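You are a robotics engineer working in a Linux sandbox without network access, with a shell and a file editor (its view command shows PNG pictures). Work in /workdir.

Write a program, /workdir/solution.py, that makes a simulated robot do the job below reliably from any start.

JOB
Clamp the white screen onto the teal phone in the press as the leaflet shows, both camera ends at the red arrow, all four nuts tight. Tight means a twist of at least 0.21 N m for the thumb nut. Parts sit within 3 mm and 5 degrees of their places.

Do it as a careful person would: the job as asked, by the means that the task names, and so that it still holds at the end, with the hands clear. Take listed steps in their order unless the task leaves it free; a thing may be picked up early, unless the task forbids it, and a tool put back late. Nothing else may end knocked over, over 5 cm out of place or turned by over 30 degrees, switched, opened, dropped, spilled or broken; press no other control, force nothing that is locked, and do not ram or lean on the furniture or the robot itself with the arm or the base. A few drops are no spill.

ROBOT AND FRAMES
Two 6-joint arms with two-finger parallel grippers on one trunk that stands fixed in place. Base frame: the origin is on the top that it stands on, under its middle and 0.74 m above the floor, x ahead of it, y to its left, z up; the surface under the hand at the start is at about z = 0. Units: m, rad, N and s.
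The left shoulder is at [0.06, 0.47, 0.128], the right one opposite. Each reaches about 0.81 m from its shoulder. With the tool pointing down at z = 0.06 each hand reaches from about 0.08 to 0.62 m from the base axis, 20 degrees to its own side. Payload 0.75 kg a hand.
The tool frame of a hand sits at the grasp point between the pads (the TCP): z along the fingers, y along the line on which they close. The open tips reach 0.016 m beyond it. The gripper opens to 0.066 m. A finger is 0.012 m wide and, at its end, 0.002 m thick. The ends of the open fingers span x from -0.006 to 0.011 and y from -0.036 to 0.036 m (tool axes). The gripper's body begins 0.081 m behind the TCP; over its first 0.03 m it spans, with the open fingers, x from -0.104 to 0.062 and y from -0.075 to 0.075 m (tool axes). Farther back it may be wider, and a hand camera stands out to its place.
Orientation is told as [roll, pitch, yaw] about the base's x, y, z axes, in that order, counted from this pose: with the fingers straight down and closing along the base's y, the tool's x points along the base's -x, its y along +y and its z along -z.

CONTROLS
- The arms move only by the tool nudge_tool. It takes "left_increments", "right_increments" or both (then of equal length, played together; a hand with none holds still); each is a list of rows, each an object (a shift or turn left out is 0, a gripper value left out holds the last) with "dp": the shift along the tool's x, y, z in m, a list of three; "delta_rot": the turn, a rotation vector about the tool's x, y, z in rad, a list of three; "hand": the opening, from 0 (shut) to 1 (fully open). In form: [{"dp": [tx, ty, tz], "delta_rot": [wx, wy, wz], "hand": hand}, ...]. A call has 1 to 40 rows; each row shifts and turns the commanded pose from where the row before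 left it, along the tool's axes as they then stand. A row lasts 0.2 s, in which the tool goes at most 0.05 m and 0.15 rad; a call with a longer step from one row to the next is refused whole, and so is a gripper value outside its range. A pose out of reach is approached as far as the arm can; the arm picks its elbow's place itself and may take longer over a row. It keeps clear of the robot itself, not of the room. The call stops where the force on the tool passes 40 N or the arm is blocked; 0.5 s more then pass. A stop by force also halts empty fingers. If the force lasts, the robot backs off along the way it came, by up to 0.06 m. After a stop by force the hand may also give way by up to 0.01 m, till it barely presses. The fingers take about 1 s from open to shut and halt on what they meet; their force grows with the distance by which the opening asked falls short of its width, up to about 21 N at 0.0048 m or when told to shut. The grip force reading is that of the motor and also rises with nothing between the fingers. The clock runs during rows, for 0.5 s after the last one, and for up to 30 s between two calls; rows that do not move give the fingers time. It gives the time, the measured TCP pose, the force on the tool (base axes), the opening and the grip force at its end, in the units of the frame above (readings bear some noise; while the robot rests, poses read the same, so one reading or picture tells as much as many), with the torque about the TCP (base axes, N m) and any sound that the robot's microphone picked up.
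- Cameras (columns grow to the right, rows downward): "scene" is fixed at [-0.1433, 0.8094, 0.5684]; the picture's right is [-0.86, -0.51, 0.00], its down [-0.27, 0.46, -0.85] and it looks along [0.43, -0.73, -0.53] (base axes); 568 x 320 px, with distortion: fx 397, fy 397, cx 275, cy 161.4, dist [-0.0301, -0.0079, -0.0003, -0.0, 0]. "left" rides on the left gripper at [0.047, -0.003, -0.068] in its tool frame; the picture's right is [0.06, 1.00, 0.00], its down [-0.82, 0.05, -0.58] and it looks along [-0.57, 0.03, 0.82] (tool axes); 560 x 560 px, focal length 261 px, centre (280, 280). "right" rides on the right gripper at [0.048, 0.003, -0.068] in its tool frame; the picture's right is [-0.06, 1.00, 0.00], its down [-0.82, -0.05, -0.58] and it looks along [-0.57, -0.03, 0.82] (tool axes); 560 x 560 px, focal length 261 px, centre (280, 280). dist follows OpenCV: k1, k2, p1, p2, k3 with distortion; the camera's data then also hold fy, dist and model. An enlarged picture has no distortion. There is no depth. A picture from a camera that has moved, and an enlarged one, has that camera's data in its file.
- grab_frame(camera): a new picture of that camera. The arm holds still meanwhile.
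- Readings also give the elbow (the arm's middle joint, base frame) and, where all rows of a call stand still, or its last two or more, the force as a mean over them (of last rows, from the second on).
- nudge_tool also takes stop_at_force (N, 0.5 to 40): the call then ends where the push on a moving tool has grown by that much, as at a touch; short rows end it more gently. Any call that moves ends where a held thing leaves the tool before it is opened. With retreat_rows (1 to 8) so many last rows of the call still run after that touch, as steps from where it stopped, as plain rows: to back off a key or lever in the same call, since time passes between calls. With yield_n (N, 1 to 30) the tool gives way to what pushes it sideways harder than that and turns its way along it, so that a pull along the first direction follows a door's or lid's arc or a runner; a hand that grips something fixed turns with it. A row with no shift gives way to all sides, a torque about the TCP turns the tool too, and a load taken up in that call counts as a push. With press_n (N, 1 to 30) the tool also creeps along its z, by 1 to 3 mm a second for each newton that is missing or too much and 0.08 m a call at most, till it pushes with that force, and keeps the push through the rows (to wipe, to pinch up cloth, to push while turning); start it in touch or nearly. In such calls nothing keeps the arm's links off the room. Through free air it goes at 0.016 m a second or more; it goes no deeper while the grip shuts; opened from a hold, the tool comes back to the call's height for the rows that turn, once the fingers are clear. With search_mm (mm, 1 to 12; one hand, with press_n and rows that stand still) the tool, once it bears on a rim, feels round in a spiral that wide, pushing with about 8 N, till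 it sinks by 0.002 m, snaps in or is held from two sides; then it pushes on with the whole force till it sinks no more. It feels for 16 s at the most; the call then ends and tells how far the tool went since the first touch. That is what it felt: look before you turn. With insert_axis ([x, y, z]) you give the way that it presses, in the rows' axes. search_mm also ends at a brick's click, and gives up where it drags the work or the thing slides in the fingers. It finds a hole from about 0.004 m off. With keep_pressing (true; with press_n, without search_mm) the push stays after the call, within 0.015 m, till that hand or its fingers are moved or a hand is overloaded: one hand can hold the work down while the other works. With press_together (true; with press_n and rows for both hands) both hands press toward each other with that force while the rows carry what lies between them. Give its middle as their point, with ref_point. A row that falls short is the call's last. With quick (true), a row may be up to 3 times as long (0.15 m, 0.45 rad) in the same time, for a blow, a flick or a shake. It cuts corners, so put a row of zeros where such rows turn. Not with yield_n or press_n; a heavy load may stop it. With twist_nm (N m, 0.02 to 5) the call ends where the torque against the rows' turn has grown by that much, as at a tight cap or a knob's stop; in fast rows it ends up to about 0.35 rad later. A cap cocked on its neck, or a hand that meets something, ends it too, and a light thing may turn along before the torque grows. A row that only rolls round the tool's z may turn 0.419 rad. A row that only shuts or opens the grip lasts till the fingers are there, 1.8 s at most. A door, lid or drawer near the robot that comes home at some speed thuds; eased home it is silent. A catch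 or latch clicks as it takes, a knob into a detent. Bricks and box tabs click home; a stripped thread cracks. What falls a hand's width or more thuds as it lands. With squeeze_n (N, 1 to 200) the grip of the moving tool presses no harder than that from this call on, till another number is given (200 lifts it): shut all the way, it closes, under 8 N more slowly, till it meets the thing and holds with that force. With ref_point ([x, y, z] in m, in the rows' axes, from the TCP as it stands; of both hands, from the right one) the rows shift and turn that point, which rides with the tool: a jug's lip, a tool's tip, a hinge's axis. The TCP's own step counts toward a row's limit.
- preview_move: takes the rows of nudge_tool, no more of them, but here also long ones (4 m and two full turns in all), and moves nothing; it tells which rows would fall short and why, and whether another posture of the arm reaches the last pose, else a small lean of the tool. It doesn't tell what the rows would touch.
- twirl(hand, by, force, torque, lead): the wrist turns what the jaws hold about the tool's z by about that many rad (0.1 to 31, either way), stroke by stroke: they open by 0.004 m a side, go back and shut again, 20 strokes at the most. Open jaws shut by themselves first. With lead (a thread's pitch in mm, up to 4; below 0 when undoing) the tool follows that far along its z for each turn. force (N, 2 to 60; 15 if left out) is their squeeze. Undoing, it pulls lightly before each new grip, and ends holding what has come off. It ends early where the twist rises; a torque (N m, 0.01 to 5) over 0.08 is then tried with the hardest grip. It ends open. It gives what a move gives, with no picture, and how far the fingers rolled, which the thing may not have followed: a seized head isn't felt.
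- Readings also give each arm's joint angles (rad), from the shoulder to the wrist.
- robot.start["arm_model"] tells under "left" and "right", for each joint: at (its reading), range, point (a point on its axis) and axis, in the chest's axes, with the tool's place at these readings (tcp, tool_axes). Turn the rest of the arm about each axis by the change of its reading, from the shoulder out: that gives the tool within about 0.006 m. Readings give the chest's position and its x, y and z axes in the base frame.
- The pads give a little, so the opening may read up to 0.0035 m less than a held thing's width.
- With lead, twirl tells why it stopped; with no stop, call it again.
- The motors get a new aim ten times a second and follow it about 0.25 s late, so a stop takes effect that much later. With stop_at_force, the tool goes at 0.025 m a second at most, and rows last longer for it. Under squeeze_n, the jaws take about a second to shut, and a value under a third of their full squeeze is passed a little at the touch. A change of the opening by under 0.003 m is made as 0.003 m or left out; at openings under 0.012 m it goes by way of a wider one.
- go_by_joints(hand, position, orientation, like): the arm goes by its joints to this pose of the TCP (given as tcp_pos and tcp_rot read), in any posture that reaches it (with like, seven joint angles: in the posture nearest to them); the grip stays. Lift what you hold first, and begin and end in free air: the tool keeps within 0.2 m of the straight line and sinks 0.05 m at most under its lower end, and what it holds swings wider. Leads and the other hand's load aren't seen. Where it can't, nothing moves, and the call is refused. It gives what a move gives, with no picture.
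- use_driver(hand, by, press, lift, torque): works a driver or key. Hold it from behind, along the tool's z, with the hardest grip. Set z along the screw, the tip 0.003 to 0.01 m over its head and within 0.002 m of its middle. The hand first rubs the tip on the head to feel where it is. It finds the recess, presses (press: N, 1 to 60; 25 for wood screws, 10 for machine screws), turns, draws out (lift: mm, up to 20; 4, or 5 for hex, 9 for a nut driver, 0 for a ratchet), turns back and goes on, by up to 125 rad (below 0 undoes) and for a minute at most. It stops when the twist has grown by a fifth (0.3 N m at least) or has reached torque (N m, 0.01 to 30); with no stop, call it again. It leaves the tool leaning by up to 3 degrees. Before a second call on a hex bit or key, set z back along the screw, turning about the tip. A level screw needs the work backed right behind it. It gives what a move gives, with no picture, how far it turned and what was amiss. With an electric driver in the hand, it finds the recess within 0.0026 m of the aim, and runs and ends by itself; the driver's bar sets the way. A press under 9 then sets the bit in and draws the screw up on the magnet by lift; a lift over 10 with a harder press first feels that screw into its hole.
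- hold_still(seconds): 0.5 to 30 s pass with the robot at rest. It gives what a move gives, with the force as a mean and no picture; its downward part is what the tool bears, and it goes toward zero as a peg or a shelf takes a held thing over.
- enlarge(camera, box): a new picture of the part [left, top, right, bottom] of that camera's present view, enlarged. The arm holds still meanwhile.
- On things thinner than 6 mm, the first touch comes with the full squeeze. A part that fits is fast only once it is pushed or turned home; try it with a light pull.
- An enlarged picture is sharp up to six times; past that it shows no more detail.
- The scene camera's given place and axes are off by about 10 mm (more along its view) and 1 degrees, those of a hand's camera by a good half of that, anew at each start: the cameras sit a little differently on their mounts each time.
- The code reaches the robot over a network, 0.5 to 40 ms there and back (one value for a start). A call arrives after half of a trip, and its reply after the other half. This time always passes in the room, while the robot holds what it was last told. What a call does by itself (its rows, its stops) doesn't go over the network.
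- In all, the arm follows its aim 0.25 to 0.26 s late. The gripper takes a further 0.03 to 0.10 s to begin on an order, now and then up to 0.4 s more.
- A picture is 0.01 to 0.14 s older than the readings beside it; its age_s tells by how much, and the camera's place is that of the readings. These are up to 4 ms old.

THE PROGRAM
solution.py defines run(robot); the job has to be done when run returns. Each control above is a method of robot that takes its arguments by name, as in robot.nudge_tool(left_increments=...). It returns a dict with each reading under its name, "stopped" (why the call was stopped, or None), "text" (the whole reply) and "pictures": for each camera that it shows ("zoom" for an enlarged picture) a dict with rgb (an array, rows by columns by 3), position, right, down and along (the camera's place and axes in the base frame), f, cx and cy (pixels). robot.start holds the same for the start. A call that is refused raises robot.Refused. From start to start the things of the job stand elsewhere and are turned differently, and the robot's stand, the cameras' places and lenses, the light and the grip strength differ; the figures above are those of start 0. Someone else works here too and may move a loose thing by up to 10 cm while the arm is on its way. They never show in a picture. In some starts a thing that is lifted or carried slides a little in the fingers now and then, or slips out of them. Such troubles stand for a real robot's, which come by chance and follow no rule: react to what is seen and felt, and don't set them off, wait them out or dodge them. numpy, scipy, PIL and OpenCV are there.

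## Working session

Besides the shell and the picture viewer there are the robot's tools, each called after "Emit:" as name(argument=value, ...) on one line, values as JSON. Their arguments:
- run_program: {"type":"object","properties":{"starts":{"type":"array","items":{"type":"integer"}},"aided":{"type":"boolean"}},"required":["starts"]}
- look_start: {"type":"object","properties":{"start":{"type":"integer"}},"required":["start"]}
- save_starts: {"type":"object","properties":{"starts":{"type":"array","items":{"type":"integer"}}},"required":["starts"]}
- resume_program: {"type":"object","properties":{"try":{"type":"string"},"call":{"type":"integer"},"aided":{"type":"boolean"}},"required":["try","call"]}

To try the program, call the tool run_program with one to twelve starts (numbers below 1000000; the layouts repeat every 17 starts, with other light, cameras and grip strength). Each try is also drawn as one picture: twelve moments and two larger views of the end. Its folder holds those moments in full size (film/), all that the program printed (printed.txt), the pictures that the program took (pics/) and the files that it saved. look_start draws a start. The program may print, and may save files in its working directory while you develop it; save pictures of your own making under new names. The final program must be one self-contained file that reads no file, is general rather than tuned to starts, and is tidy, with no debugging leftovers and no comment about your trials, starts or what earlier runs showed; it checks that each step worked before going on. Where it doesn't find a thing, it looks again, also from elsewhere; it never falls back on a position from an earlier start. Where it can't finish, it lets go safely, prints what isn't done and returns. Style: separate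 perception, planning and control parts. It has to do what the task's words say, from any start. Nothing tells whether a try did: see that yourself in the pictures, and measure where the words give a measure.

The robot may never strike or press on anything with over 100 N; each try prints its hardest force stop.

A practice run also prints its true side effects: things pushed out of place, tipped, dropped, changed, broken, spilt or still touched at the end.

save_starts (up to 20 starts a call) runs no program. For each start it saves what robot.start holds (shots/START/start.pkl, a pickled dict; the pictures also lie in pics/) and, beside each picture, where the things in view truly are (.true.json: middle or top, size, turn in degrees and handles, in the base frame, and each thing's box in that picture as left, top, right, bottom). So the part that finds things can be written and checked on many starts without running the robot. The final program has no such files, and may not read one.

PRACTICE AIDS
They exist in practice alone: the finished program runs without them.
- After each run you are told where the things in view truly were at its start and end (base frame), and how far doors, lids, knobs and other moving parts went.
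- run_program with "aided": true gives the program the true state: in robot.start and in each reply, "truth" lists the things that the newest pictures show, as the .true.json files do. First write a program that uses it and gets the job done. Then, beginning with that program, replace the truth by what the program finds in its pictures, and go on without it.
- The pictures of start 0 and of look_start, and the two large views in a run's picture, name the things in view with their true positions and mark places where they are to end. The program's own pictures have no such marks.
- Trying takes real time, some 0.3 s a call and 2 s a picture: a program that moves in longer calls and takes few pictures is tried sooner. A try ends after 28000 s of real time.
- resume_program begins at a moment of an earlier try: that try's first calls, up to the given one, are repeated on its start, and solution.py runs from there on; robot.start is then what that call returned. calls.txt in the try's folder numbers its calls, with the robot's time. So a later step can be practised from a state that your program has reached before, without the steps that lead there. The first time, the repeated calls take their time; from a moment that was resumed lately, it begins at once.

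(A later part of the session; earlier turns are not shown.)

Emit:
resume_program(try="018_start5", call=456, aided=true)

```text
start 5: the program ran to its end; ended at 1619 s after 821 calls; force stops 0; side effects: none; picture: runs/022_start5/film.png
truly, at the start (base frame, m): press base middle [0.256, -0.012, 0.028], turned -165.0 degrees; silicone pad middle [0.285, 0.18, 0.013], turned -84.0 degrees; teal phone body middle [0.271, 0.329, 0.014], turned -84.0 degrees; screen bezel middle [0.373, 0.188, 0.012], turned -84.0 degrees; white touch screen middle [0.359, 0.338, 0.012], turned -84.0 degrees; yellow cushion middle [0.461, 0.197, 0.014], turned -84.0 degrees; corner block middle [0.243, -0.341, 0.012], turned 142.0 degrees; spacer sleeve middle [0.177, -0.265, 0.011], turned 175.0 degrees; corner block middle [0.113, -0.216, 0.012], turned 76.0 degrees; spacer sleeve middle [0.48, 0.07, 0.011], turned -4.0 degrees; corner block middle [0.273, -0.256, 0.012], turned 102.0 degrees; spacer sleeve middle [0.251, -0.168, 0.011], turned -73.0 degrees; corner block middle [0.448, -0.151, 0.012], turned -81.0 degrees; spacer sleeve middle [0.338, -0.463, 0.011], turned 159.0 degrees; pressure plate middle [0.512, -0.38, 0.02], turned -3.0 degrees; thumb nut middle [0.409, -0.024, 0.008], turned 145.0 degrees
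truly, at the end (base frame, m): press base middle [0.255, -0.016, 0.028], turned -162.0 degrees; pressure plate middle [0.256, -0.016, 0.059], turned 18.0 degrees; thumb nut middle [0.322, 0.055, 0.057], turned 156.0 degrees; thumb nut middle [0.159, 0.001, 0.057], turned -27.0 degrees; thumb nut middle [0.188, -0.087, 0.057], turned 129.0 degrees; thumb nut middle [0.352, -0.032, 0.057], turned -40.0 degrees; phone parts rest middle [0.362, 0.263, 0.006], turned -84.0 degrees
```

```bash
cd /workdir; cat runs/022_start5/out.txt | sed 's/(array(//; s/  */ /g; s/, \[0\.0.*//' | grep -v " hold \| ready \| above \| press " | awk '/ nut z /{n++; if(n>26) next} {print}' | cut -c1-130 | tail -n +9 | head -150
```

```text
[488 657s] checkpoint
[488 657s] PLAN thumb nut right cost 0.02 tilt 0 seat [350.99 -33.52]
[496 668s] take thumb nut at [ 360.05 -330.91 -0.76] err [-0.91 -1.11 -0.19 -0.2 0.09 -0.21]
[508 683s] stud [-0.27 -0.38 0.11 -0.02 0.05 -0.02]
[513 688s] down [ 0.66 0.23 6.72 0.19 -0.09 0.12]
[517 693s] started 5.62 [[351., -33., 62.]), 155.0, 0
[523 701s] nut z 54.34 [1.24 3.08 1.2 ] [[351., -33., 62.]), 155.0, 0
[526 703s] nut z 54.67 [-0.91 -0.07 -3.42] [[351., -33., 62.]), 155.0, 0
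[529 705s] nut z 54.52 [0.4 0.67 1.63] [[351., -33., 62.]), 155.0, 0
[536 718s] nut z 53.73 [1.62 1.12 5.82] [[351., -33., 61.]), -114.0, 0
[539 720s] nut z 53.66 [ 1.52 -0.11 -2.12] [[351., -33., 61.]), -114.0, 0
[542 722s] nut z 53.60 [ 0.26 -0.82 -0.85] [[351., -33., 61.]), -114.0, 0
[549 735s] nut z 52.49 [0.29 1.2 4.56] [[351., -33., 60.]), -43.0, 0
[552 737s] nut z 52.60 [ 1.42 -0.04 -1.36] [[351., -33., 60.]), -43.0, 0
[559 750s] nut z 51.62 [ 0.03 -1.13 -3.79] [[351., -33., 59.]), 20.0, 0
[562 752s] nut z 51.61 [-0.3 -0.69 -1.07] [[351., -33., 59.]), 20.0, 0
[569 764s] nut z 50.34 [0.13 0.84 6.12] [[351., -33., 58.]), 66.0, 0
[572 767s] nut z 50.40 [-0.84 -0.3 0.34] [[351., -33., 58.]), 66.0, 0
[579 781s] nut z 49.60 [-0.36 -1.41 -3.56] [[351., -33., 57.]), 155.0, 0
[582 784s] nut z 49.60 [-0.23 -0.96 -0.96] [[351., -33., 57.]), 155.0, 0
[585 790s] ODD nudge_tool stopped in row 12 (right hand): the torque grew by the amount asked; the commanded pose is now the measu
[589 793s] nut z 48.78 [-2.06 1.17 3.26] [[351., -34., 57.]), -37.0, 0
[592 795s] nut z 49.04 [ 6.66 -4.8 -2.22] [[351., -34., 57.]), -37.0, 0
[595 798s] nut z 49.01 [ 0.37 -0.2 -1.17] [[351., -34., 57.]), -37.0, 0
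[598 801s] twist 0.37 idle 0.06 q6 1.457 gap 25.7 [[351., -34., 57.]), -41.0, 0
[601 804s] checkpoint
[601 804s] PLAN thumb nut right cost 0.02 tilt 0 seat [184.89 -79.45]
[609 816s] take thumb nut at [ 346.83 -238.28 -0.44] err [ 0.11 1.64 0.36 0.1 0.27 -0.1 ]
[621 830s] stud [-0.44 -0.4 -0.07 0. 0.04 0.02]
[626 835s] down [ 0.21 0.17 6.3 0.3 -0.08 0.16]
[630 841s] started 5.74 [[185., -79., 62.]), -30.0, 0
[636 848s] nut z 54.67 [ 0.81 -1.63 0.92] [[185., -79., 62.]), -30.0, 0
[639 850s] nut z 54.61 [0.45 0.84 0.68] [[185., -79., 62.]), -30.0, 0
[646 864s] nut z 53.53 [-0.01 2.66 0.87] [[185., -79., 61.]), 38.0, 0
[649 867s] nut z 53.58 [ 0.3 -0.54 -1.8 ] [[185., -79., 61.]), 38.0, 0
[652 869s] nut z 53.53 [0.53 0.55 0.36] [[185., -79., 61.]), 38.0, 0
[659 882s] nut z 52.62 [-0.2 2.56 3.77] [[185., -79., 60.]), 127.0, 0
[662 885s] nut z 52.68 [-0.35 -1.03 -1. ] [[185., -79., 60.]), 127.0, 0
[669 897s] nut z 51.30 [ 0.29 -2.29 -3.54] [[185., -79., 59.]), 172.0, 0
[672 899s] nut z 51.65 [ 0.37 -0.63 -0.27] [[185., -79., 59.]), 172.0, 0
[698 939s] ODD nudge_tool stopped in row 15 (right hand): the held thing left the tool; the commanded pose is now the measured one
[712 952s] twist 0.16 idle 0.04 q6 1.388 gap 26.7 [[188., -85., 57.]), 133.0, 0
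[715 955s] twist -0.09 idle 0.04 q6 1.459 gap 26.4 [[188., -85., 57.]), 133.0, 0
[716 956s] twist 0.04 idle 0.04 q6 1.542 gap 25.4 [[188., -85., 57.]), 134.0, 0
[727 969s] ODD nudge_tool stopped in row 3 (right hand): the torque grew by the amount asked; the commanded pose is now the measur
[741 980s] twist 0.15 idle 0.04 q6 -1.754 gap 26.7 [[188., -86., 57.]), 134.0, 0
[742 981s] twist 0.08 idle 0.04 q6 -1.700 gap 26.7 [[188., -86., 57.]), 134.0, 0
[743 982s] twist 0.13 idle 0.04 q6 -1.627 gap 26.4 [[188., -86., 57.]), 134.0, 0
[744 983s] twist 0.03 idle 0.04 q6 -1.568 gap 25.7 [[188., -86., 57.]), 134.0, 0
[745 984s] twist 0.14 idle 0.04 q6 -1.488 gap 25.1 [[188., -86., 57.]), 134.0, 0
[759 998s] ODD nudge_tool stopped in row 4 (right hand): the torque grew by the amount asked; the commanded pose is now the measur
[766 1004s] twist 0.45 idle 0.04 q6 -1.242 gap 25.7 [[188., -86., 57.]), 129.0, 0
[769 1008s] checkpoint
[769 1008s] PLAN thumb nut right cost 0.25 tilt 0 seat [160.21 9.56]
[778 1019s] take thumb nut at [468.89 -91.64 -0.43] err [-0.68 0.77 1.61 0.08 0.32 -0.1 ]
[790 1031s] stud [-0.97 -7.32 0.32 0. 0. 0. ]
[795 1036s] down [ 0.29 0.4 6.71 0.01 -0.17 -0.04]
[799 1040s] started 6.07 [[160., 0., 63.]), -93.0, 0
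[870 1148s] ODD nudge_tool stopped in row 4 (right hand): the torque grew by the amount asked; the commanded pose is now the measu
[884 1159s] twist 0.40 idle 0.05 q6 -0.051 gap 26.0 [[160., 0., 57.]), -23.0, 0
[887 1163s] checkpoint
[887 1163s] PLAN thumb nut right cost 0.62 tilt 12 table [200. 80.]
[895 1177s] take thumb nut at [408.49 -23.55 -0.04] err [-0.38 0.97 4.36 0.49 -0.57 0.13]
[907 1193s] checkpoint
[907 1193s] PLAN thumb nut left cost 0.02 tilt 0 seat [326.08 55.81]
[917 1211s] take thumb nut at [201.2 80.01 0.26] err [ 0.39 1.28 -1.78 0.14 0.06 0.16]
[929 1226s] stud [-3.57 -1.4 1.17 0. 0. 0. ]
[936 1233s] down [ 0.49 -0.43 5.02 -0.06 -0. 0.03]
[940 1238s] started 5.64 [[323., 54., 62.]), -1.0, 0
[1005 1330s] ODD nudge_tool stopped in row 13 (left hand): the torque grew by the amount asked; the commanded pose is now the meas
[1015 1339s] twist 0.22 idle 0.07 q6 1.670 gap 27.0 [[323., 54., 57.]), 165.0, 0
[1018 1342s] twist 0.09 idle 0.07 q6 1.704 gap 26.7 [[323., 54., 57.]), 165.0, 0
[1019 1343s] twist 0.13 idle 0.07 q6 1.768 gap 26.7 [[323., 54., 57.]), 165.0, 0
[1020 1344s] twist 0.10 idle 0.07 q6 1.829 gap 26.4 [[323., 54., 57.]), 165.0, 0
[1021 1345s] twist 0.03 idle 0.07 q6 1.903 gap 26.0 [[323., 54., 57.]), 165.0, 0
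[1022 1346s] twist -0.06 idle 0.07 q6 1.993 gap 25.1 [[323., 54., 57.]), 165.0, 0
[1036 1361s] ODD nudge_tool stopped in row 4 (left hand): the held thing left the tool; the commanded pose is now the measured one
[1050 1373s] twist 0.09 idle 0.07 q6 -1.352 gap 26.7 [[323., 54., 57.]), 161.0, 0
[1051 1374s] twist -0.00 idle 0.07 q6 -1.263 gap 26.4 [[323., 54., 57.]), 161.0, 0
[1052 1375s] twist -0.01 idle 0.07 q6 -1.171 gap 26.0 [[323., 54., 57.]), 161.0, 0
[1053 1376s] twist -0.01 idle 0.07 q6 -1.068 gap 25.1 [[323., 54., 57.]), 161.0, 0
[1067 1389s] ODD nudge_tool stopped in row 2 (left hand): the torque grew by the amount asked; the commanded pose is now the measu
[1081 1401s] twist 0.46 idle 0.07 q6 -2.370 gap 26.4 [[323., 55., 57.]), 158.0, 0
[1084 1405s] checkpoint
[1101 1428s] twist 0.45 idle 0.05 q6 -0.100 gap 26.0 [[352., -33., 57.]), -40.0, 0
[1116 1446s] twist 0.48 idle 0.05 q6 0.376 gap 26.4 [[188., -87., 57.]), 129.0, 0
[1136 1472s] twist 0.17 idle 0.07 q6 0.280 gap 26.7 [[323., 55., 57.]), 157.0, 0
[1139 1474s] twist -0.09 idle 0.07 q6 0.337 gap 26.4 [[323., 55., 57.]), 158.0, 0
[1140 1475s] twist -0.00 idle 0.07 q6 0.431 gap 25.7 [[323., 55., 57.]), 158.0, 0
[1141 1476s] twist -0.05 idle 0.07 q6 0.529 gap 25.1 [[323., 55., 57.]), 158.0, 0
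[1156 1492s] ODD nudge_tool stopped in row 3 (left hand): the torque grew by the amount asked; the commanded pose is now the measu
[1166 1500s] twist 0.10 idle 0.07 q6 -1.277 gap 26.7 [[323., 55., 57.]), 157.0, 0
[1167 1501s] twist -0.02 idle 0.07 q6 -1.205 gap 26.4 [[323., 55., 57.]), 158.0, 0
[1168 1502s] twist -0.03 idle 0.07 q6 -1.105 gap 25.4 [[323., 55., 57.]), 158.0, 0
[1182 1515s] ODD nudge_tool stopped in row 3 (left hand): the torque grew by the amount asked; the commanded pose is now the measu
[1196 1528s] twist -0.01 idle 0.07 q6 -1.773 gap 25.1 [[322., 55., 57.]), 156.0, 0
[1197 1528s] twist 0.47 idle 0.07 q6 -1.703 gap 25.1 [[322., 55., 57.]), 156.0, 0
[1212 1548s] twist 0.13 idle 0.07 q6 -0.084 gap 26.7 [[159., 0., 57.]), -22.0, 0
[1213 1549s] twist 0.09 idle 0.07 q6 -0.024 gap 26.7 [[159., 0., 57.]), -22.0, 0
[1214 1550s] twist -0.01 idle 0.07 q6 0.051 gap 26.4 [[159., 0., 57.]), -22.0, 0
[1215 1551s] twist -0.17 idle 0.07 q6 0.163 gap 25.4 [[159., 0., 57.]), -22.0, 0
[1230 1569s] ODD nudge_tool stopped in row 3 (left hand): the held thing left the tool; the commanded pose is now the measured one
[1240 1578s] twist 0.15 idle 0.07 q6 -1.611 gap 26.7 [[159., 0., 57.]), -24.0, 0
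[1241 1579s] twist 0.11 idle 0.07 q6 -1.562 gap 26.7 [[159., 0., 57.]), -24.0, 0
[1242 1580s] twist 0.07 idle 0.07 q6 -1.495 gap 26.4 [[159., 0., 57.]), -24.0, 0
[1243 1581s] twist -0.03 idle 0.07 q6 -1.407 gap 25.7 [[159., 0., 57.]), -24.0, 0
[1244 1582s] twist 0.06 idle 0.07 q6 -1.314 gap 25.1 [[159., 0., 57.]), -24.0, 0
[1259 1596s] ODD nudge_tool stopped in row 2 (left hand): the torque grew by the amount asked; the commanded pose is now the measu
[1273 1608s] twist 0.42 idle 0.07 q6 -2.671 gap 26.0 [[159., 1., 57.]), -27.0, 0
[1277 1618s] DONE
[1277 1618s] end; real 1608 s, cpu 52 s
```

```bash
cd /workdir; ls; wc -l src/*.py dev/*.py; cat build.sh
```

```text
build.sh
dev
pics
runs
shots
solution.py
src
start0
tmp
   160 src/a_geometry.py
   380 src/b_things.py
   395 src/c_perception.py
   249 src/d_world.py
   339 src/e_planning.py
   162 src/f_control.py
   573 src/g_job.py
    23 dev/bundle.py
    10 dev/cal9.py
    19 dev/ck.py
    23 dev/e1.py
    24 dev/e2.py
    26 dev/e3.py
    22 dev/e4.py
    18 dev/e5.py
    28 dev/e6.py
    21 dev/e7.py
   119 dev/hooks.py
    22 dev/kin0.py
    43 dev/lib0.py
    15 dev/n1.py
    23 dev/off.py
    18 dev/rl.py
   114 dev/vis0.py
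    42 dev/x1.py
  2868 total
#!/bin/bash
# ./build.sh            dev build      ./build.sh extra.py [ck file]   dev build with an experiment / resume
cd /workdir
cat src/*.py dev/hooks.py > solution.py
[ -n "$1" ] && [ "$1" != - ] && cat "$1" >> solution.py
[ -n "$2" ] && python - "$2" >> solution.py <<'P'
import sys,zlib,base64,re
print('_RESUME = (%s, %r)'%(re.findall(r'ck_(\d+)',sys.argv[1])[0],base64.b64encode(zlib.compress(open(sys.argv[1],'rb').read()))))
P
python -c "exec(open('solution.py').read())" && echo built
```

```bash
cd /workdir; cat src/a_geometry.py src/b_things.py
```

```text
"""Loads the screen press as its leaflet shows and tightens the four thumb nuts.

The file has five parts: geometry, the things of the job, perception, planning and control,
followed by the job itself. Lengths are in millimetres and angles in radians; a pose is a
4 x 4 matrix, and a twist is a shift followed by a rotation vector.
"""
import itertools
import time
from dataclasses import dataclass, field

import cv2
import numpy as np
from scipy.spatial import ConvexHull
from scipy.spatial.transform import Rotation

inv = np.linalg.inv
norm = np.linalg.norm


class Trouble(Exception):
    """A step did not work out."""


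# ======================================================================================
# Geometry
# ======================================================================================

def rot_y(angle):
    c, s = np.cos(angle), np.sin(angle)
    return np.array([[c, 0, s], [0, 1, 0], [-s, 0, c]])


def rot_z(angle):
    c, s = np.cos(angle), np.sin(angle)
    return np.array([[c, -s, 0], [s, c, 0], [0, 0, 1]])


def pose(position=(0, 0, 0), rotation=None):
    result = np.eye(4)
    result[:3, 3] = position
    if rotation is not None:
        result[:3, :3] = rotation
    return result


def level_pose(x, y, z=0.0, yaw=0.0):
    return pose((x, y, z), rot_z(yaw))


def from_twist(twist):
    return pose(twist[:3], cv2.Rodrigues(np.asarray(twist[3:], float))[0])


def to_twist(matrix):
    return np.r_[matrix[:3, 3], Rotation.from_matrix(matrix[:3, :3]).as_rotvec()]


def transform(matrix, points):
    return np.asarray(points) @ matrix[:3, :3].T + matrix[:3, 3]


def shifted(matrix, offset):
    return pose(matrix[:3, 3] + offset, matrix[:3, :3])


def raised(matrix, height):
    return shifted(matrix, (0, 0, height))


def yaw_of(matrix):
    return np.arctan2(matrix[1, 0], matrix[0, 0])


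def tilt_of(matrix):
    return np.arccos(np.clip(matrix[2, 2], -1, 1))


def levelled(matrix, height=None):
    x, y, z = matrix[:3, 3]
    return level_pose(x, y, z if height is None else height, yaw_of(matrix))


def wrap(angle, period=2 * np.pi):
    return (angle + period / 2) % period - period / 2


def circle(radius, count, centre=(0, 0)):
    angles = np.arange(count) * 2 * np.pi / count
    return np.c_[np.cos(angles), np.sin(angles)] * radius + centre


def rectangle(x0, x1, y0, y1):
    return np.array([[x1, y1], [x0, y1], [x0, y0], [x1, y0]], float)


def rounded_rectangle(half_x, half_y, radius):
    return np.array([[sx * (half_x - radius) + radius * np.cos(a),
                      sy * (half_y - radius) + radius * np.sin(a)]
                     for k, (sx, sy) in enumerate(CORNERS)
                     for a in np.linspace(k, k + 1, 4) * np.pi / 2])


CORNERS = ((1, 1), (-1, 1), (-1, -1), (1, -1))
FINGERS_DOWN = np.diag([-1.0, 1.0, -1.0])


def tool_axes(yaw, tilt=0.0):
    """The tool pointing down and facing `yaw`, with its tips swung ahead by `tilt`."""
    return rot_z(yaw) @ rot_y(-tilt) @ FINGERS_DOWN


class Linkage:
    """The nominal kinematics of one arm, with the elbow up and the wrist unflipped."""

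    UPPER_ARM, ELBOW_BEND, FOREARM, HAND = 305.85, 0.19595, 300.0, 199.7
    LOW = np.array([-3.054, -1.815, 0.035, -3.054, -1.83, -3.054])
    HIGH = np.array([3.054, 1.22, 3.1, 3.054, 2.199, 3.054])

    def __init__(self, shoulder):
        self.shoulder = np.asarray(shoulder, float)

    def points(self, q):
        """The elbow, the wrist centre and the tool's pose."""
        waist = rot_z(q[0])
        forearm = waist @ rot_y(q[1] + q[2])
        tool = forearm @ rot_z(q[3]) @ rot_y(q[4]) @ rot_z(q[5])
        elbow = self.shoulder + self.UPPER_ARM * (waist @ rot_y(q[1] + self.ELBOW_BEND))[:, 2]
        wrist = elbow + self.FOREARM * forearm[:, 2]
        return elbow, wrist, pose(wrist + self.HAND * tool[:, 2], tool)

    def forward(self, q):
        return self.points(q)[2]

    def inverse(self, tool):
        """The joint angles for a tool pose, or None when it is out of reach."""
        wrist = tool[:3, 3] - self.HAND * tool[:3, 2] - self.shoulder
        a, b = self.UPPER_ARM, self.FOREARM
        cosine = (wrist @ wrist - a * a - b * b) / (2 * a * b)
        if abs(cosine) > 1:
            return None
        bend = np.arccos(cosine)
        waist = np.arctan2(wrist[1], wrist[0])
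        lean = (np.arctan2(np.hypot(*wrist[:2]), wrist[2])
                - np.arctan2(b * np.sin(bend), a + b * np.cos(bend)))
        rest = (rot_z(waist) @ rot_y(lean + bend)).T @ tool[:3, :3]
        return np.array([waist, lean - self.ELBOW_BEND, bend + self.ELBOW_BEND,
                         np.arctan2(rest[1, 2], rest[0, 2]), tilt_of(rest),
                         np.arctan2(rest[2, 1], -rest[2, 0])])

    def gravity_torques(self, q):
        """What the arm's weight puts on the shoulder, elbow and two wrist joints, in N m."""
        elbow, wrist, tool = self.points(q)
        centres = np.array([0.3 * self.shoulder + 0.7 * elbow, 0.45 * elbow + 0.55 * wrist,
                            wrist + 90 * tool[:3, 2]])
        weights = np.outer([0.008, 0.008, 0.009], [0, 0, -1])
        forearm = rot_z(q[0]) @ rot_y(q[1] + q[2])
        joints = ((self.shoulder, forearm[:, 1], 0), (elbow, forearm[:, 1], 1),
                  (wrist, forearm[:, 2], 2), (wrist, (forearm @ rot_z(q[3]))[:, 1], 2))
        return np.array([np.cross(centres[k:] - point, weights[k:]).sum(0) @ axis
                         for point, axis, k in joints])


# ======================================================================================
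# The things of the job: what they look like and where they belong
# ======================================================================================

OTHER, TABLE, LIGHT, SLATE, BLACK, BLUE, CYAN, TEAL, RED, YELLOW, HIDDEN = range(11)

BASE_TOP, STUD_TOP, STUD_RADIUS = 17.5, 56.0, 3.95
STUD = np.array([86.1, 46.05])
POCKET, POCKET_DEPTH = np.array([58.35, 25.35]), 5.6
BLOCK_HEIGHT, SLEEVE_HEIGHT, NUT_HEIGHT, PLATE_THICKNESS = 24.0, 21.0, 15.0, 10.0
PLATE_SEAT, REST_HEIGHT = 39.0, 11.0
ARROW = np.array([(-83, -6), (-83, -2), (-83, 2), (-83, 6), (-87, -3.5), (-87, 0), (-87, 3.5),
                  (-91, 0)])
SHOULDERS = {"left": (60, 470, 128), "right": (60, -470, 128)}


class Shape:
    """A rigid thing as edges, patches of colour and convex solids, in its own frame."""

    def __init__(self):
        self.edges = np.zeros((0, 6))
        self.patches = np.zeros((0, 3))
        self.colours = np.zeros(0, int)
        self.rods = []
        self.solids = []
        self.corners = np.zeros((0, 3))

    def line(self, start, end, count, margin=0.1):
        start, way = np.array(start, float), np.subtract(end, start)
        points = start + np.outer(np.linspace(margin, 1 - margin, count), way)
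        self.edges = np.r_[self.edges, np.c_[points, np.tile(way / norm(way), (count, 1))]]

    def loop(self, outline, z, count, margin=0.15):
        for start, end in zip(outline, np.roll(outline, 1, 0)):
            self.line((*start, z), (*end, z), count, margin)

    def border(self, x0, x1, y0, y1, z, radius, counts):
        """The straight stretches of a rectangle with rounded corners."""
        for y in (y0, y1):
            self.line((x0 + radius, y, z), (x1 - radius, y, z), counts[0], 0.02)
        for x in (x0, x1):
            self.line((x, y0 + radius, z), (x, y1 - radius, z), counts[1], 0.02)

    def ring(self, radius, z, count, centre=(0, 0)):
        unit = circle(1, count)
        self.edges = np.r_[self.edges, np.c_[unit * radius + centre, np.full(count, z),
                                             -unit[:, 1], unit[:, 0], np.zeros(count)]]

    def rod(self, radius, z0, z1, count, centre=(0, 0)):
        """An upright cylinder, whose two outlines depend on where it is seen from."""
        self.rods.append((np.array(centre, float), radius, np.linspace(z0, z1, count)))

    def paint(self, colour, places, z):
        places = np.reshape(places, (-1, 2))
        self.patches = np.r_[self.patches, np.c_[places, np.full(len(places), z)]]
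        self.colours = np.r_[self.colours, np.full(len(places), colour)]

    def solid(self, corners):
        planes = ConvexHull(corners).equations
        self.solids.append(planes[np.unique(planes.round(5), axis=0, return_index=True)[1]])
        self.corners = np.r_[self.corners, corners]

    def prism(self, outline, z0, z1):
        self.solid([(*point, z) for point in outline for z in (z0, z1)])

    def edges_from(self, eye):
        rows = [self.edges]
        for centre, radius, heights in self.rods:
            way = eye[:2] - centre
            half = np.arccos(radius / max(norm(way), radius))
            for angle in np.arctan2(way[1], way[0]) + np.array([half, -half]):
                x, y = centre + radius * np.array([np.cos(angle), np.sin(angle)])
                rows.append([(x, y, z, 0, 0, 1) for z in heights])
        return np.vstack(rows)

    def hides(self, eye, points, margin):
        """Which points the solids, grown by `margin`, hide from the eye."""
        hidden = np.zeros(len(points), bool)
        for planes in self.solids:
            near = planes[:, :3] @ eye + planes[:, 3] - margin
            far = points @ planes[:, :3].T + planes[:, 3] - margin
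            cut = near / np.where(abs(near - far) < 1e-9, 1e-9, near - far)
            enter = np.where((near > 0) & (far <= 0), cut, 0).max(1)
            leave = np.where((near <= 0) & (far > 0), cut, 1).min(1)
            hidden |= (enter < leave) & ~((near > 0) & (far > 0)).any(1)
        return hidden

    def distance(self, points):
        """A lower bound on each point's distance from the solids, negative inside."""
        return np.min([(points @ planes[:, :3].T + planes[:, 3]).max(1)
                       for planes in self.solids], axis=0)


def grid(xs, ys):
    return np.array(list(itertools.product(xs, ys)), float)


def stud_shape():
    shape = Shape()
    shape.ring(3.0, STUD_TOP, 20)
    shape.rod(STUD_RADIUS, STUD_TOP - 8, STUD_TOP - 1.5, 8)
    shape.prism(circle(STUD_RADIUS, 12), BASE_TOP, STUD_TOP - 1)
    return shape


def base_shape():
    shape = Shape()
    shape.border(-102, 102, -64, 64, BASE_TOP, 7, (36, 22))
    half = 12.35
    inner, outer = POCKET - half, POCKET + half
    for corner in CORNERS:
        pocket = rectangle(-half, half, -half, half) + POCKET * corner
        shape.loop(pocket, BASE_TOP, 6)
        shape.loop(pocket, BASE_TOP - POCKET_DEPTH, 4, 0.2)
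        shape.rod(STUD_RADIUS, BASE_TOP + 5, STUD_TOP - 4, 6, STUD * corner)
        shape.ring(3.0, STUD_TOP, 8, STUD * corner)
        shape.prism(circle(STUD_RADIUS, 8, STUD * corner), BASE_TOP, STUD_TOP - 1)
    shape.loop([(-98.7, 0), (-79.85, 13.65), (-79.85, -13.65)], BASE_TOP, 7)
    shape.prism(rounded_rectangle(102, 64, 7), 0, BASE_TOP - POCKET_DEPTH)
    for strip in ((-102, 102, outer[1], 64), (-102, 102, -64, -outer[1]),
                  (-102, 102, -inner[1], inner[1]), (-102, -outer[0], -64, 64),
                  (outer[0], 102, -64, 64), (-inner[0], inner[0], -64, 64)):
        shape.prism(rectangle(*strip), 0, BASE_TOP)
    shape.paint(SLATE, grid(np.linspace(-68, 68, 7), (-59, -43, 0, 43, 59)), BASE_TOP)
    shape.paint(SLATE, grid((-96, -78, 78, 96), (-28, 28)), BASE_TOP)
    shape.paint(SLATE, grid((80, 88, 96), (-6, 6)), BASE_TOP)
    shape.paint(RED, ARROW, BASE_TOP)
    return shape


def block_shape():
    shape = Shape()
    half, wall, lip, foot = 12.0, 3.95, 6.35, 0.7
    top, floor, bevel = BLOCK_HEIGHT, 5.55, BLOCK_HEIGHT - 2.4
    shape.loop([(half, half), (-half, half), (-half, lip), (lip, lip), (lip, -half),
                (half, -half)], top, 6)
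    for z in (bevel, floor):
        shape.line((-half, wall, z), (wall, wall, z), 6)
        shape.line((wall, -half, z), (wall, wall, z), 6)
    shape.line((-half, -half, floor), (wall, -half, floor), 6)
    shape.line((-half, -half, floor), (-half, wall, floor), 6)
    for x, y, z0, z1 in ((half, half, foot, top), (-half, half, foot, top),
                         (half, -half, foot, top), (-half, wall, floor, bevel),
                         (wall, -half, floor, bevel)):
        shape.line((x, y, z0), (x, y, z1), 6, 0.15)
    shape.line((-half, -half, foot), (-half, -half, floor), 2, 0.3)
    shape.loop(rectangle(-half, half, -half, half), foot, 7)
    shape.prism(rectangle(-half, half, -half, half), 0, floor)
    profile = ((half, 0), (half, top), (lip, top), (wall, bevel), (wall, 0))
    shape.solid([(u, side, z) for u, z in profile for side in (-half, half)])
    shape.solid([(side, u, z) for u, z in profile for side in (-half, half)])
    shape.paint(BLUE, [(9, t) for t in (-9, -3, 3, 9)] + [(t, 9) for t in (-9, -3, 3)], top)
    shape.paint(BLUE, grid((-9, -4, 1), (-9, -4, 1)), floor)
    for z in (4, 12, 20):
        shape.paint(BLUE, [(half, -8), (half, 8), (-8, half), (8, half), (-half, 8),
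                           (8, -half)], z)
    return shape


def sleeve_shape():
    shape = Shape()
    for z in (0, SLEEVE_HEIGHT):
        shape.ring(8.95, z, 30)
        shape.ring(4.5, z, 18)
        shape.paint(LIGHT, circle(6.7, 10), z)
        shape.paint(BLACK, circle(0.8, 3), z)
    shape.rod(8.95, 2, SLEEVE_HEIGHT - 2, 9)
    shape.prism(circle(8.95, 30), 0, SLEEVE_HEIGHT)
    return shape


def nut_shape():
    shape = Shape()
    for z in (4.93, NUT_HEIGHT):
        shape.loop(circle(14, 12), z, 4, 0.2)
    shape.ring(4.29, NUT_HEIGHT, 18)
    shape.prism(circle(14, 12), 4.93, NUT_HEIGHT)
    shape.prism(circle(7, 12), 0, 4.93)
    shape.paint(YELLOW, np.r_[circle(11.5, 12), circle(7, 6)], NUT_HEIGHT)
    return shape


def plate_shape():
    shape = Shape()
    top = PLATE_THICKNESS
    shape.border(-100, 100, -60, 60, top - 0.7, 3, (36, 22))
    for corner in CORNERS:
        shape.ring(4.9, top, 12, STUD * corner)
    shape.prism(rectangle(-100, 100, -60, 60), 0, top - 0.7)
    shape.prism(rectangle(-28, 28, -10, 10), top, 40)
    shape.prism(circle(14, 8), top, top + 4)
    shape.paint(LIGHT, grid(np.linspace(-70, 70, 6), (-54, -34, 34, 54)), top)
    shape.paint(LIGHT, grid((-94, -74, -54, 54, 74, 94), (-22, 0, 22)), top)
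    shape.paint(BLACK, grid(np.linspace(-18, 18, 6), (-2, 2)), 40)
    return shape


def closed_press_shape():
    """What is to be seen of the press once its plate is on."""
    shape = Shape()
    top = PLATE_SEAT + PLATE_THICKNESS
    shape.border(-100, 100, -60, 60, top - 0.7, 3, (30, 18))
    shape.border(-102, 102, -64, 64, BASE_TOP, 7, (30, 18))
    shape.prism(rectangle(-100, 100, -60, 60), PLATE_SEAT, top - 0.7)
    shape.prism(rounded_rectangle(102, 64, 7), 0, BASE_TOP)
    for corner in CORNERS:
        shape.ring(3.0, STUD_TOP, 10, STUD * corner)
        shape.rod(STUD_RADIUS, top + 1, STUD_TOP - 2, 4, STUD * corner)
    shape.paint(LIGHT, grid(np.linspace(-60, 60, 6), (-54, -34, 34, 54)), top)
    return shape


def flat_shape(thickness, colour=None):
    shape = Shape()
    shape.border(-62, 62, -29, 29, thickness, 7.3, (24, 14))
    shape.border(-62, 62, -29, 29, 0, 7.3, (12, 7))
    shape.prism(rounded_rectangle(62, 29, 7.3), 0, thickness)
    if colour is not None:
        shape.paint(colour, grid(np.linspace(-57, 57, 9), (-25, -9, 9, 25)), thickness)
    return shape


def phone_shape():
    top = 6.5
    shape = flat_shape(top)
    shape.border(-23.5, 44.7, -22.6, 11.5, top, 3, (14, 8))
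    shape.line((-52.3, -20, top), (-52.3, 20, top), 8)
    shape.line((-28, 22.7, top), (44, 22.7, top), 12)
    shape.paint(BLACK, grid(np.linspace(-19, 40, 6), (-18, -6, 7)), top)
    shape.paint(TEAL, grid((-44, -37, -30), (-17, -6, 6, 17)), top)
    shape.paint(YELLOW, grid((53,), (-11, -6, 0, 5, 10)), top)
    return shape


def bezel_shape():
    top = 2.0
    shape = Shape()
    shape.border(-62, 62, -29, 29, top, 7.3, (20, 12))
    shape.border(-62, 62, -29, 29, 0, 7.3, (20, 12))
    for z in (0, top):
        shape.border(-59, 59, -26, 26, z, 5, (14, 8))
    for strip in ((-58, 58, 26, 29), (-58, 58, -29, -26), (59, 62, -25, 25),
                  (-62, -59, -25, 25)):
        shape.prism(rectangle(*strip), 0, top)
    shape.paint(BLACK, grid(np.linspace(-52, 52, 10), (-27.5, 27.5)), top)
    shape.paint(BLACK, grid((-60.5, 60.5), np.linspace(-19, 19, 6)), top)
    return shape


def screen_shape():
    top = 3.0
    shape = flat_shape(top)
    shape.border(-48, 52, -26, 26, top, 2, (18, 12))
    shape.paint(BLACK, grid(np.linspace(-26, 46, 4), (-16, 16)), top)
    shape.paint(LIGHT, grid((57,), np.linspace(-20, 20, 7)), top)
    shape.paint(LIGHT, grid((-50.5, -59), (-20, -10, 10, 20)), top)
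    shape.paint(RED, grid((-44, -38), (15, 22)), top)
    return shape


def leaflet_shape():
    """An A3 board that leans back, with its origin in the middle of its lower edge."""
    def face(across, up):
        return np.array([up * np.sin(0.475), 210 - across, up * np.cos(0.475)])
    shape = Shape()
    for across in (0, 420):
        shape.line(face(across, 0), face(across, 298), 24, 0.03)
    for up in (0, 298):
        shape.line(face(0, up), face(420, up), 36, 0.03)
    margin = np.r_[grid(range(10, 420, 25), (10,)), grid((8, 412), range(30, 290, 40))]
    for colour, spots in ((LIGHT, margin), (RED, grid((248, 260, 272), (224, 230))),
                          (YELLOW, grid((246, 258, 270), (143, 150))),
                          (YELLOW, grid((348, 360, 372), (127, 133)))):
        for spot in spots:
            shape.paint(colour, face(*spot)[:2], face(*spot)[2])
    shape.paint(TABLE, grid((-12,), range(-200, 201, 25)), 0)
    shape.solid([face(across, up) + (depth, 0, 0) for across, up in grid((0, 420), (0, 298))
                 for depth in (0, 5)] + [(170, 210, 0), (170, -210, 0)])
    return shape


def stand_shape():
    """The robot's own post and the feet of its arms."""
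    shape = Shape()
    shape.prism(circle(55, 12), 0, 700)
    for shoulder in SHOULDERS.values():
        for radius, height in ((108, 22), (78, 100), (62, 170)):
            shape.prism(circle(radius, 12, shoulder[:2]), 0, height)
    return shape


FINGER_TIP, PAD_CENTRE = 16.13, 2.3


def finger_corners(gap, side):
    """The corners of one finger's hull in the tool frame, from the tip backward."""
    sections = ((0, -2.54, 7.13, 0, 2.25), (38, -16.3, 14.8, 3.85, 18.7),
                (75, -30, 32, 7.6, 28))
    return np.array([(x, side * (gap / 2 + y), FINGER_TIP - back)
                     for back, x0, x1, y0, y1 in sections for x in (x0, x1) for y in (y0, y1)])


def fingers_shape(gap):
    """The outlines that the two fingers show to their hand's camera."""
    shape = Shape()
    for side in (1, -1):
        mirror, shift = np.array([1, side, 1]), np.array([0, gap / 2, FINGER_TIP])
        back, front, outer = shift + [[-2.54, 0.02, 0], [7.13, 0.08, 0], [7.13, 2.245, 0]]
        for start, end, count in ((back, back + 52 * np.array([-0.363, 0.101, -1]), 20),
                                  (back, front, 8),
                                  (outer, outer + 37 * np.array([0.202, 0.434, -1]), 16)):
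            shape.line(start * mirror, end * mirror, count)
        for depth in (2, 6, 10, 14):
            shape.paint(BLACK, [(x, side * (gap / 2 + 0.1 * depth)) for x in (0, 5)],
                        FINGER_TIP - depth)
    return shape


@dataclass(eq=False)
class Kind:
    """One sort of thing.

    `period` is the turn after which it looks the same (0 for a round thing), `anchor` a point
    on its top with the colour seen there, and `rest` the height of what it lies on at first.
    """
    name: str
    shape: Shape
    period: float = 0.0
    anchor: tuple = None
    rest: float = 0.0

    def __post_init__(self):
        corners = self.shape.corners
        self.radius = norm(corners[:, :2], axis=1).max()
        self.height = corners[:, 2].max()
        self.top = PLATE_THICKNESS if self.name == "pressure plate" else self.height
        self.middle = np.array([0, 0, self.height / 2])
        step = np.clip(self.radius / 8, 5, 12)
        span = np.arange(-self.radius - 12, self.radius + 12, step)
        spots = np.c_[grid(span, span), np.ones(len(span) ** 2)]
        spots = spots[abs(self.shape.distance(spots + self.middle * (self.radius < 30)) - 10) < 4]
        self.surroundings = spots[::1 + len(spots) // 40]
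        self.outline = np.r_[corners, self.shape.edges[::2, :3]]

    def spin(self, shift, most=0.12):
        """The turn about its own axis that moves its rim by `shift`, if that can be seen."""
        return min(most, shift / self.radius) if self.period else 0.0


TURN = 2 * np.pi
STAND = Kind("robot's stand", stand_shape())
LEAFLET = Kind("leaflet", leaflet_shape())
BASE = Kind("press base", base_shape(), TURN, ((0, 0, BASE_TOP), SLATE))
BLOCK = Kind("corner block", block_shape(), TURN, ((0, 0, 12), BLUE))
PAD = Kind("silicone pad", flat_shape(4.0, RED), TURN / 2, ((0, 0, 4), RED), REST_HEIGHT)
PHONE = Kind("phone", phone_shape(), TURN, ((-37, 0, 6.5), TEAL), REST_HEIGHT)
BEZEL = Kind("bezel", bezel_shape(), TURN / 2, ((0, 27.5, 2), BLACK), REST_HEIGHT)
SCREEN = Kind("screen", screen_shape(), TURN, ((-41, 18, 3), RED), REST_HEIGHT)
CUSHION = Kind("cushion", flat_shape(6.0, YELLOW), TURN / 2, ((0, 0, 6), YELLOW), REST_HEIGHT)
SLEEVE = Kind("sleeve", sleeve_shape(), 0.0, ((6.7, 0, SLEEVE_HEIGHT), LIGHT))
PLATE = Kind("pressure plate", plate_shape(), TURN / 2, ((0, 0, 40), BLACK))
NUT = Kind("thumb nut", nut_shape(), TURN / 12, ((9, 0, NUT_HEIGHT), YELLOW))
CLOSED_PRESS, STUD_END = closed_press_shape(), stud_shape()
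FLATS = (PAD, PHONE, BEZEL, SCREEN, CUSHION)
SMALL = (BLOCK, NUT, SLEEVE)


def seats_of(kind):
    """Where the things of a kind belong, in the press's frame, whose arrow points along -x."""
    if kind is BLOCK:
        return [level_pose(*POCKET * corner, BASE_TOP - POCKET_DEPTH, k * TURN / 4)
                for k, corner in enumerate(CORNERS)]
    if kind in FLATS:
        return [level_pose(0, 0, BASE_TOP + sum(flat.height for flat in FLATS[:FLATS.index(kind)]))]
    if kind is PLATE:
        return [level_pose(0, 0, PLATE_SEAT)]
    height = BASE_TOP if kind is SLEEVE else PLATE_SEAT + PLATE_THICKNESS
    return [level_pose(*STUD * corner, height) for corner in CORNERS]
```

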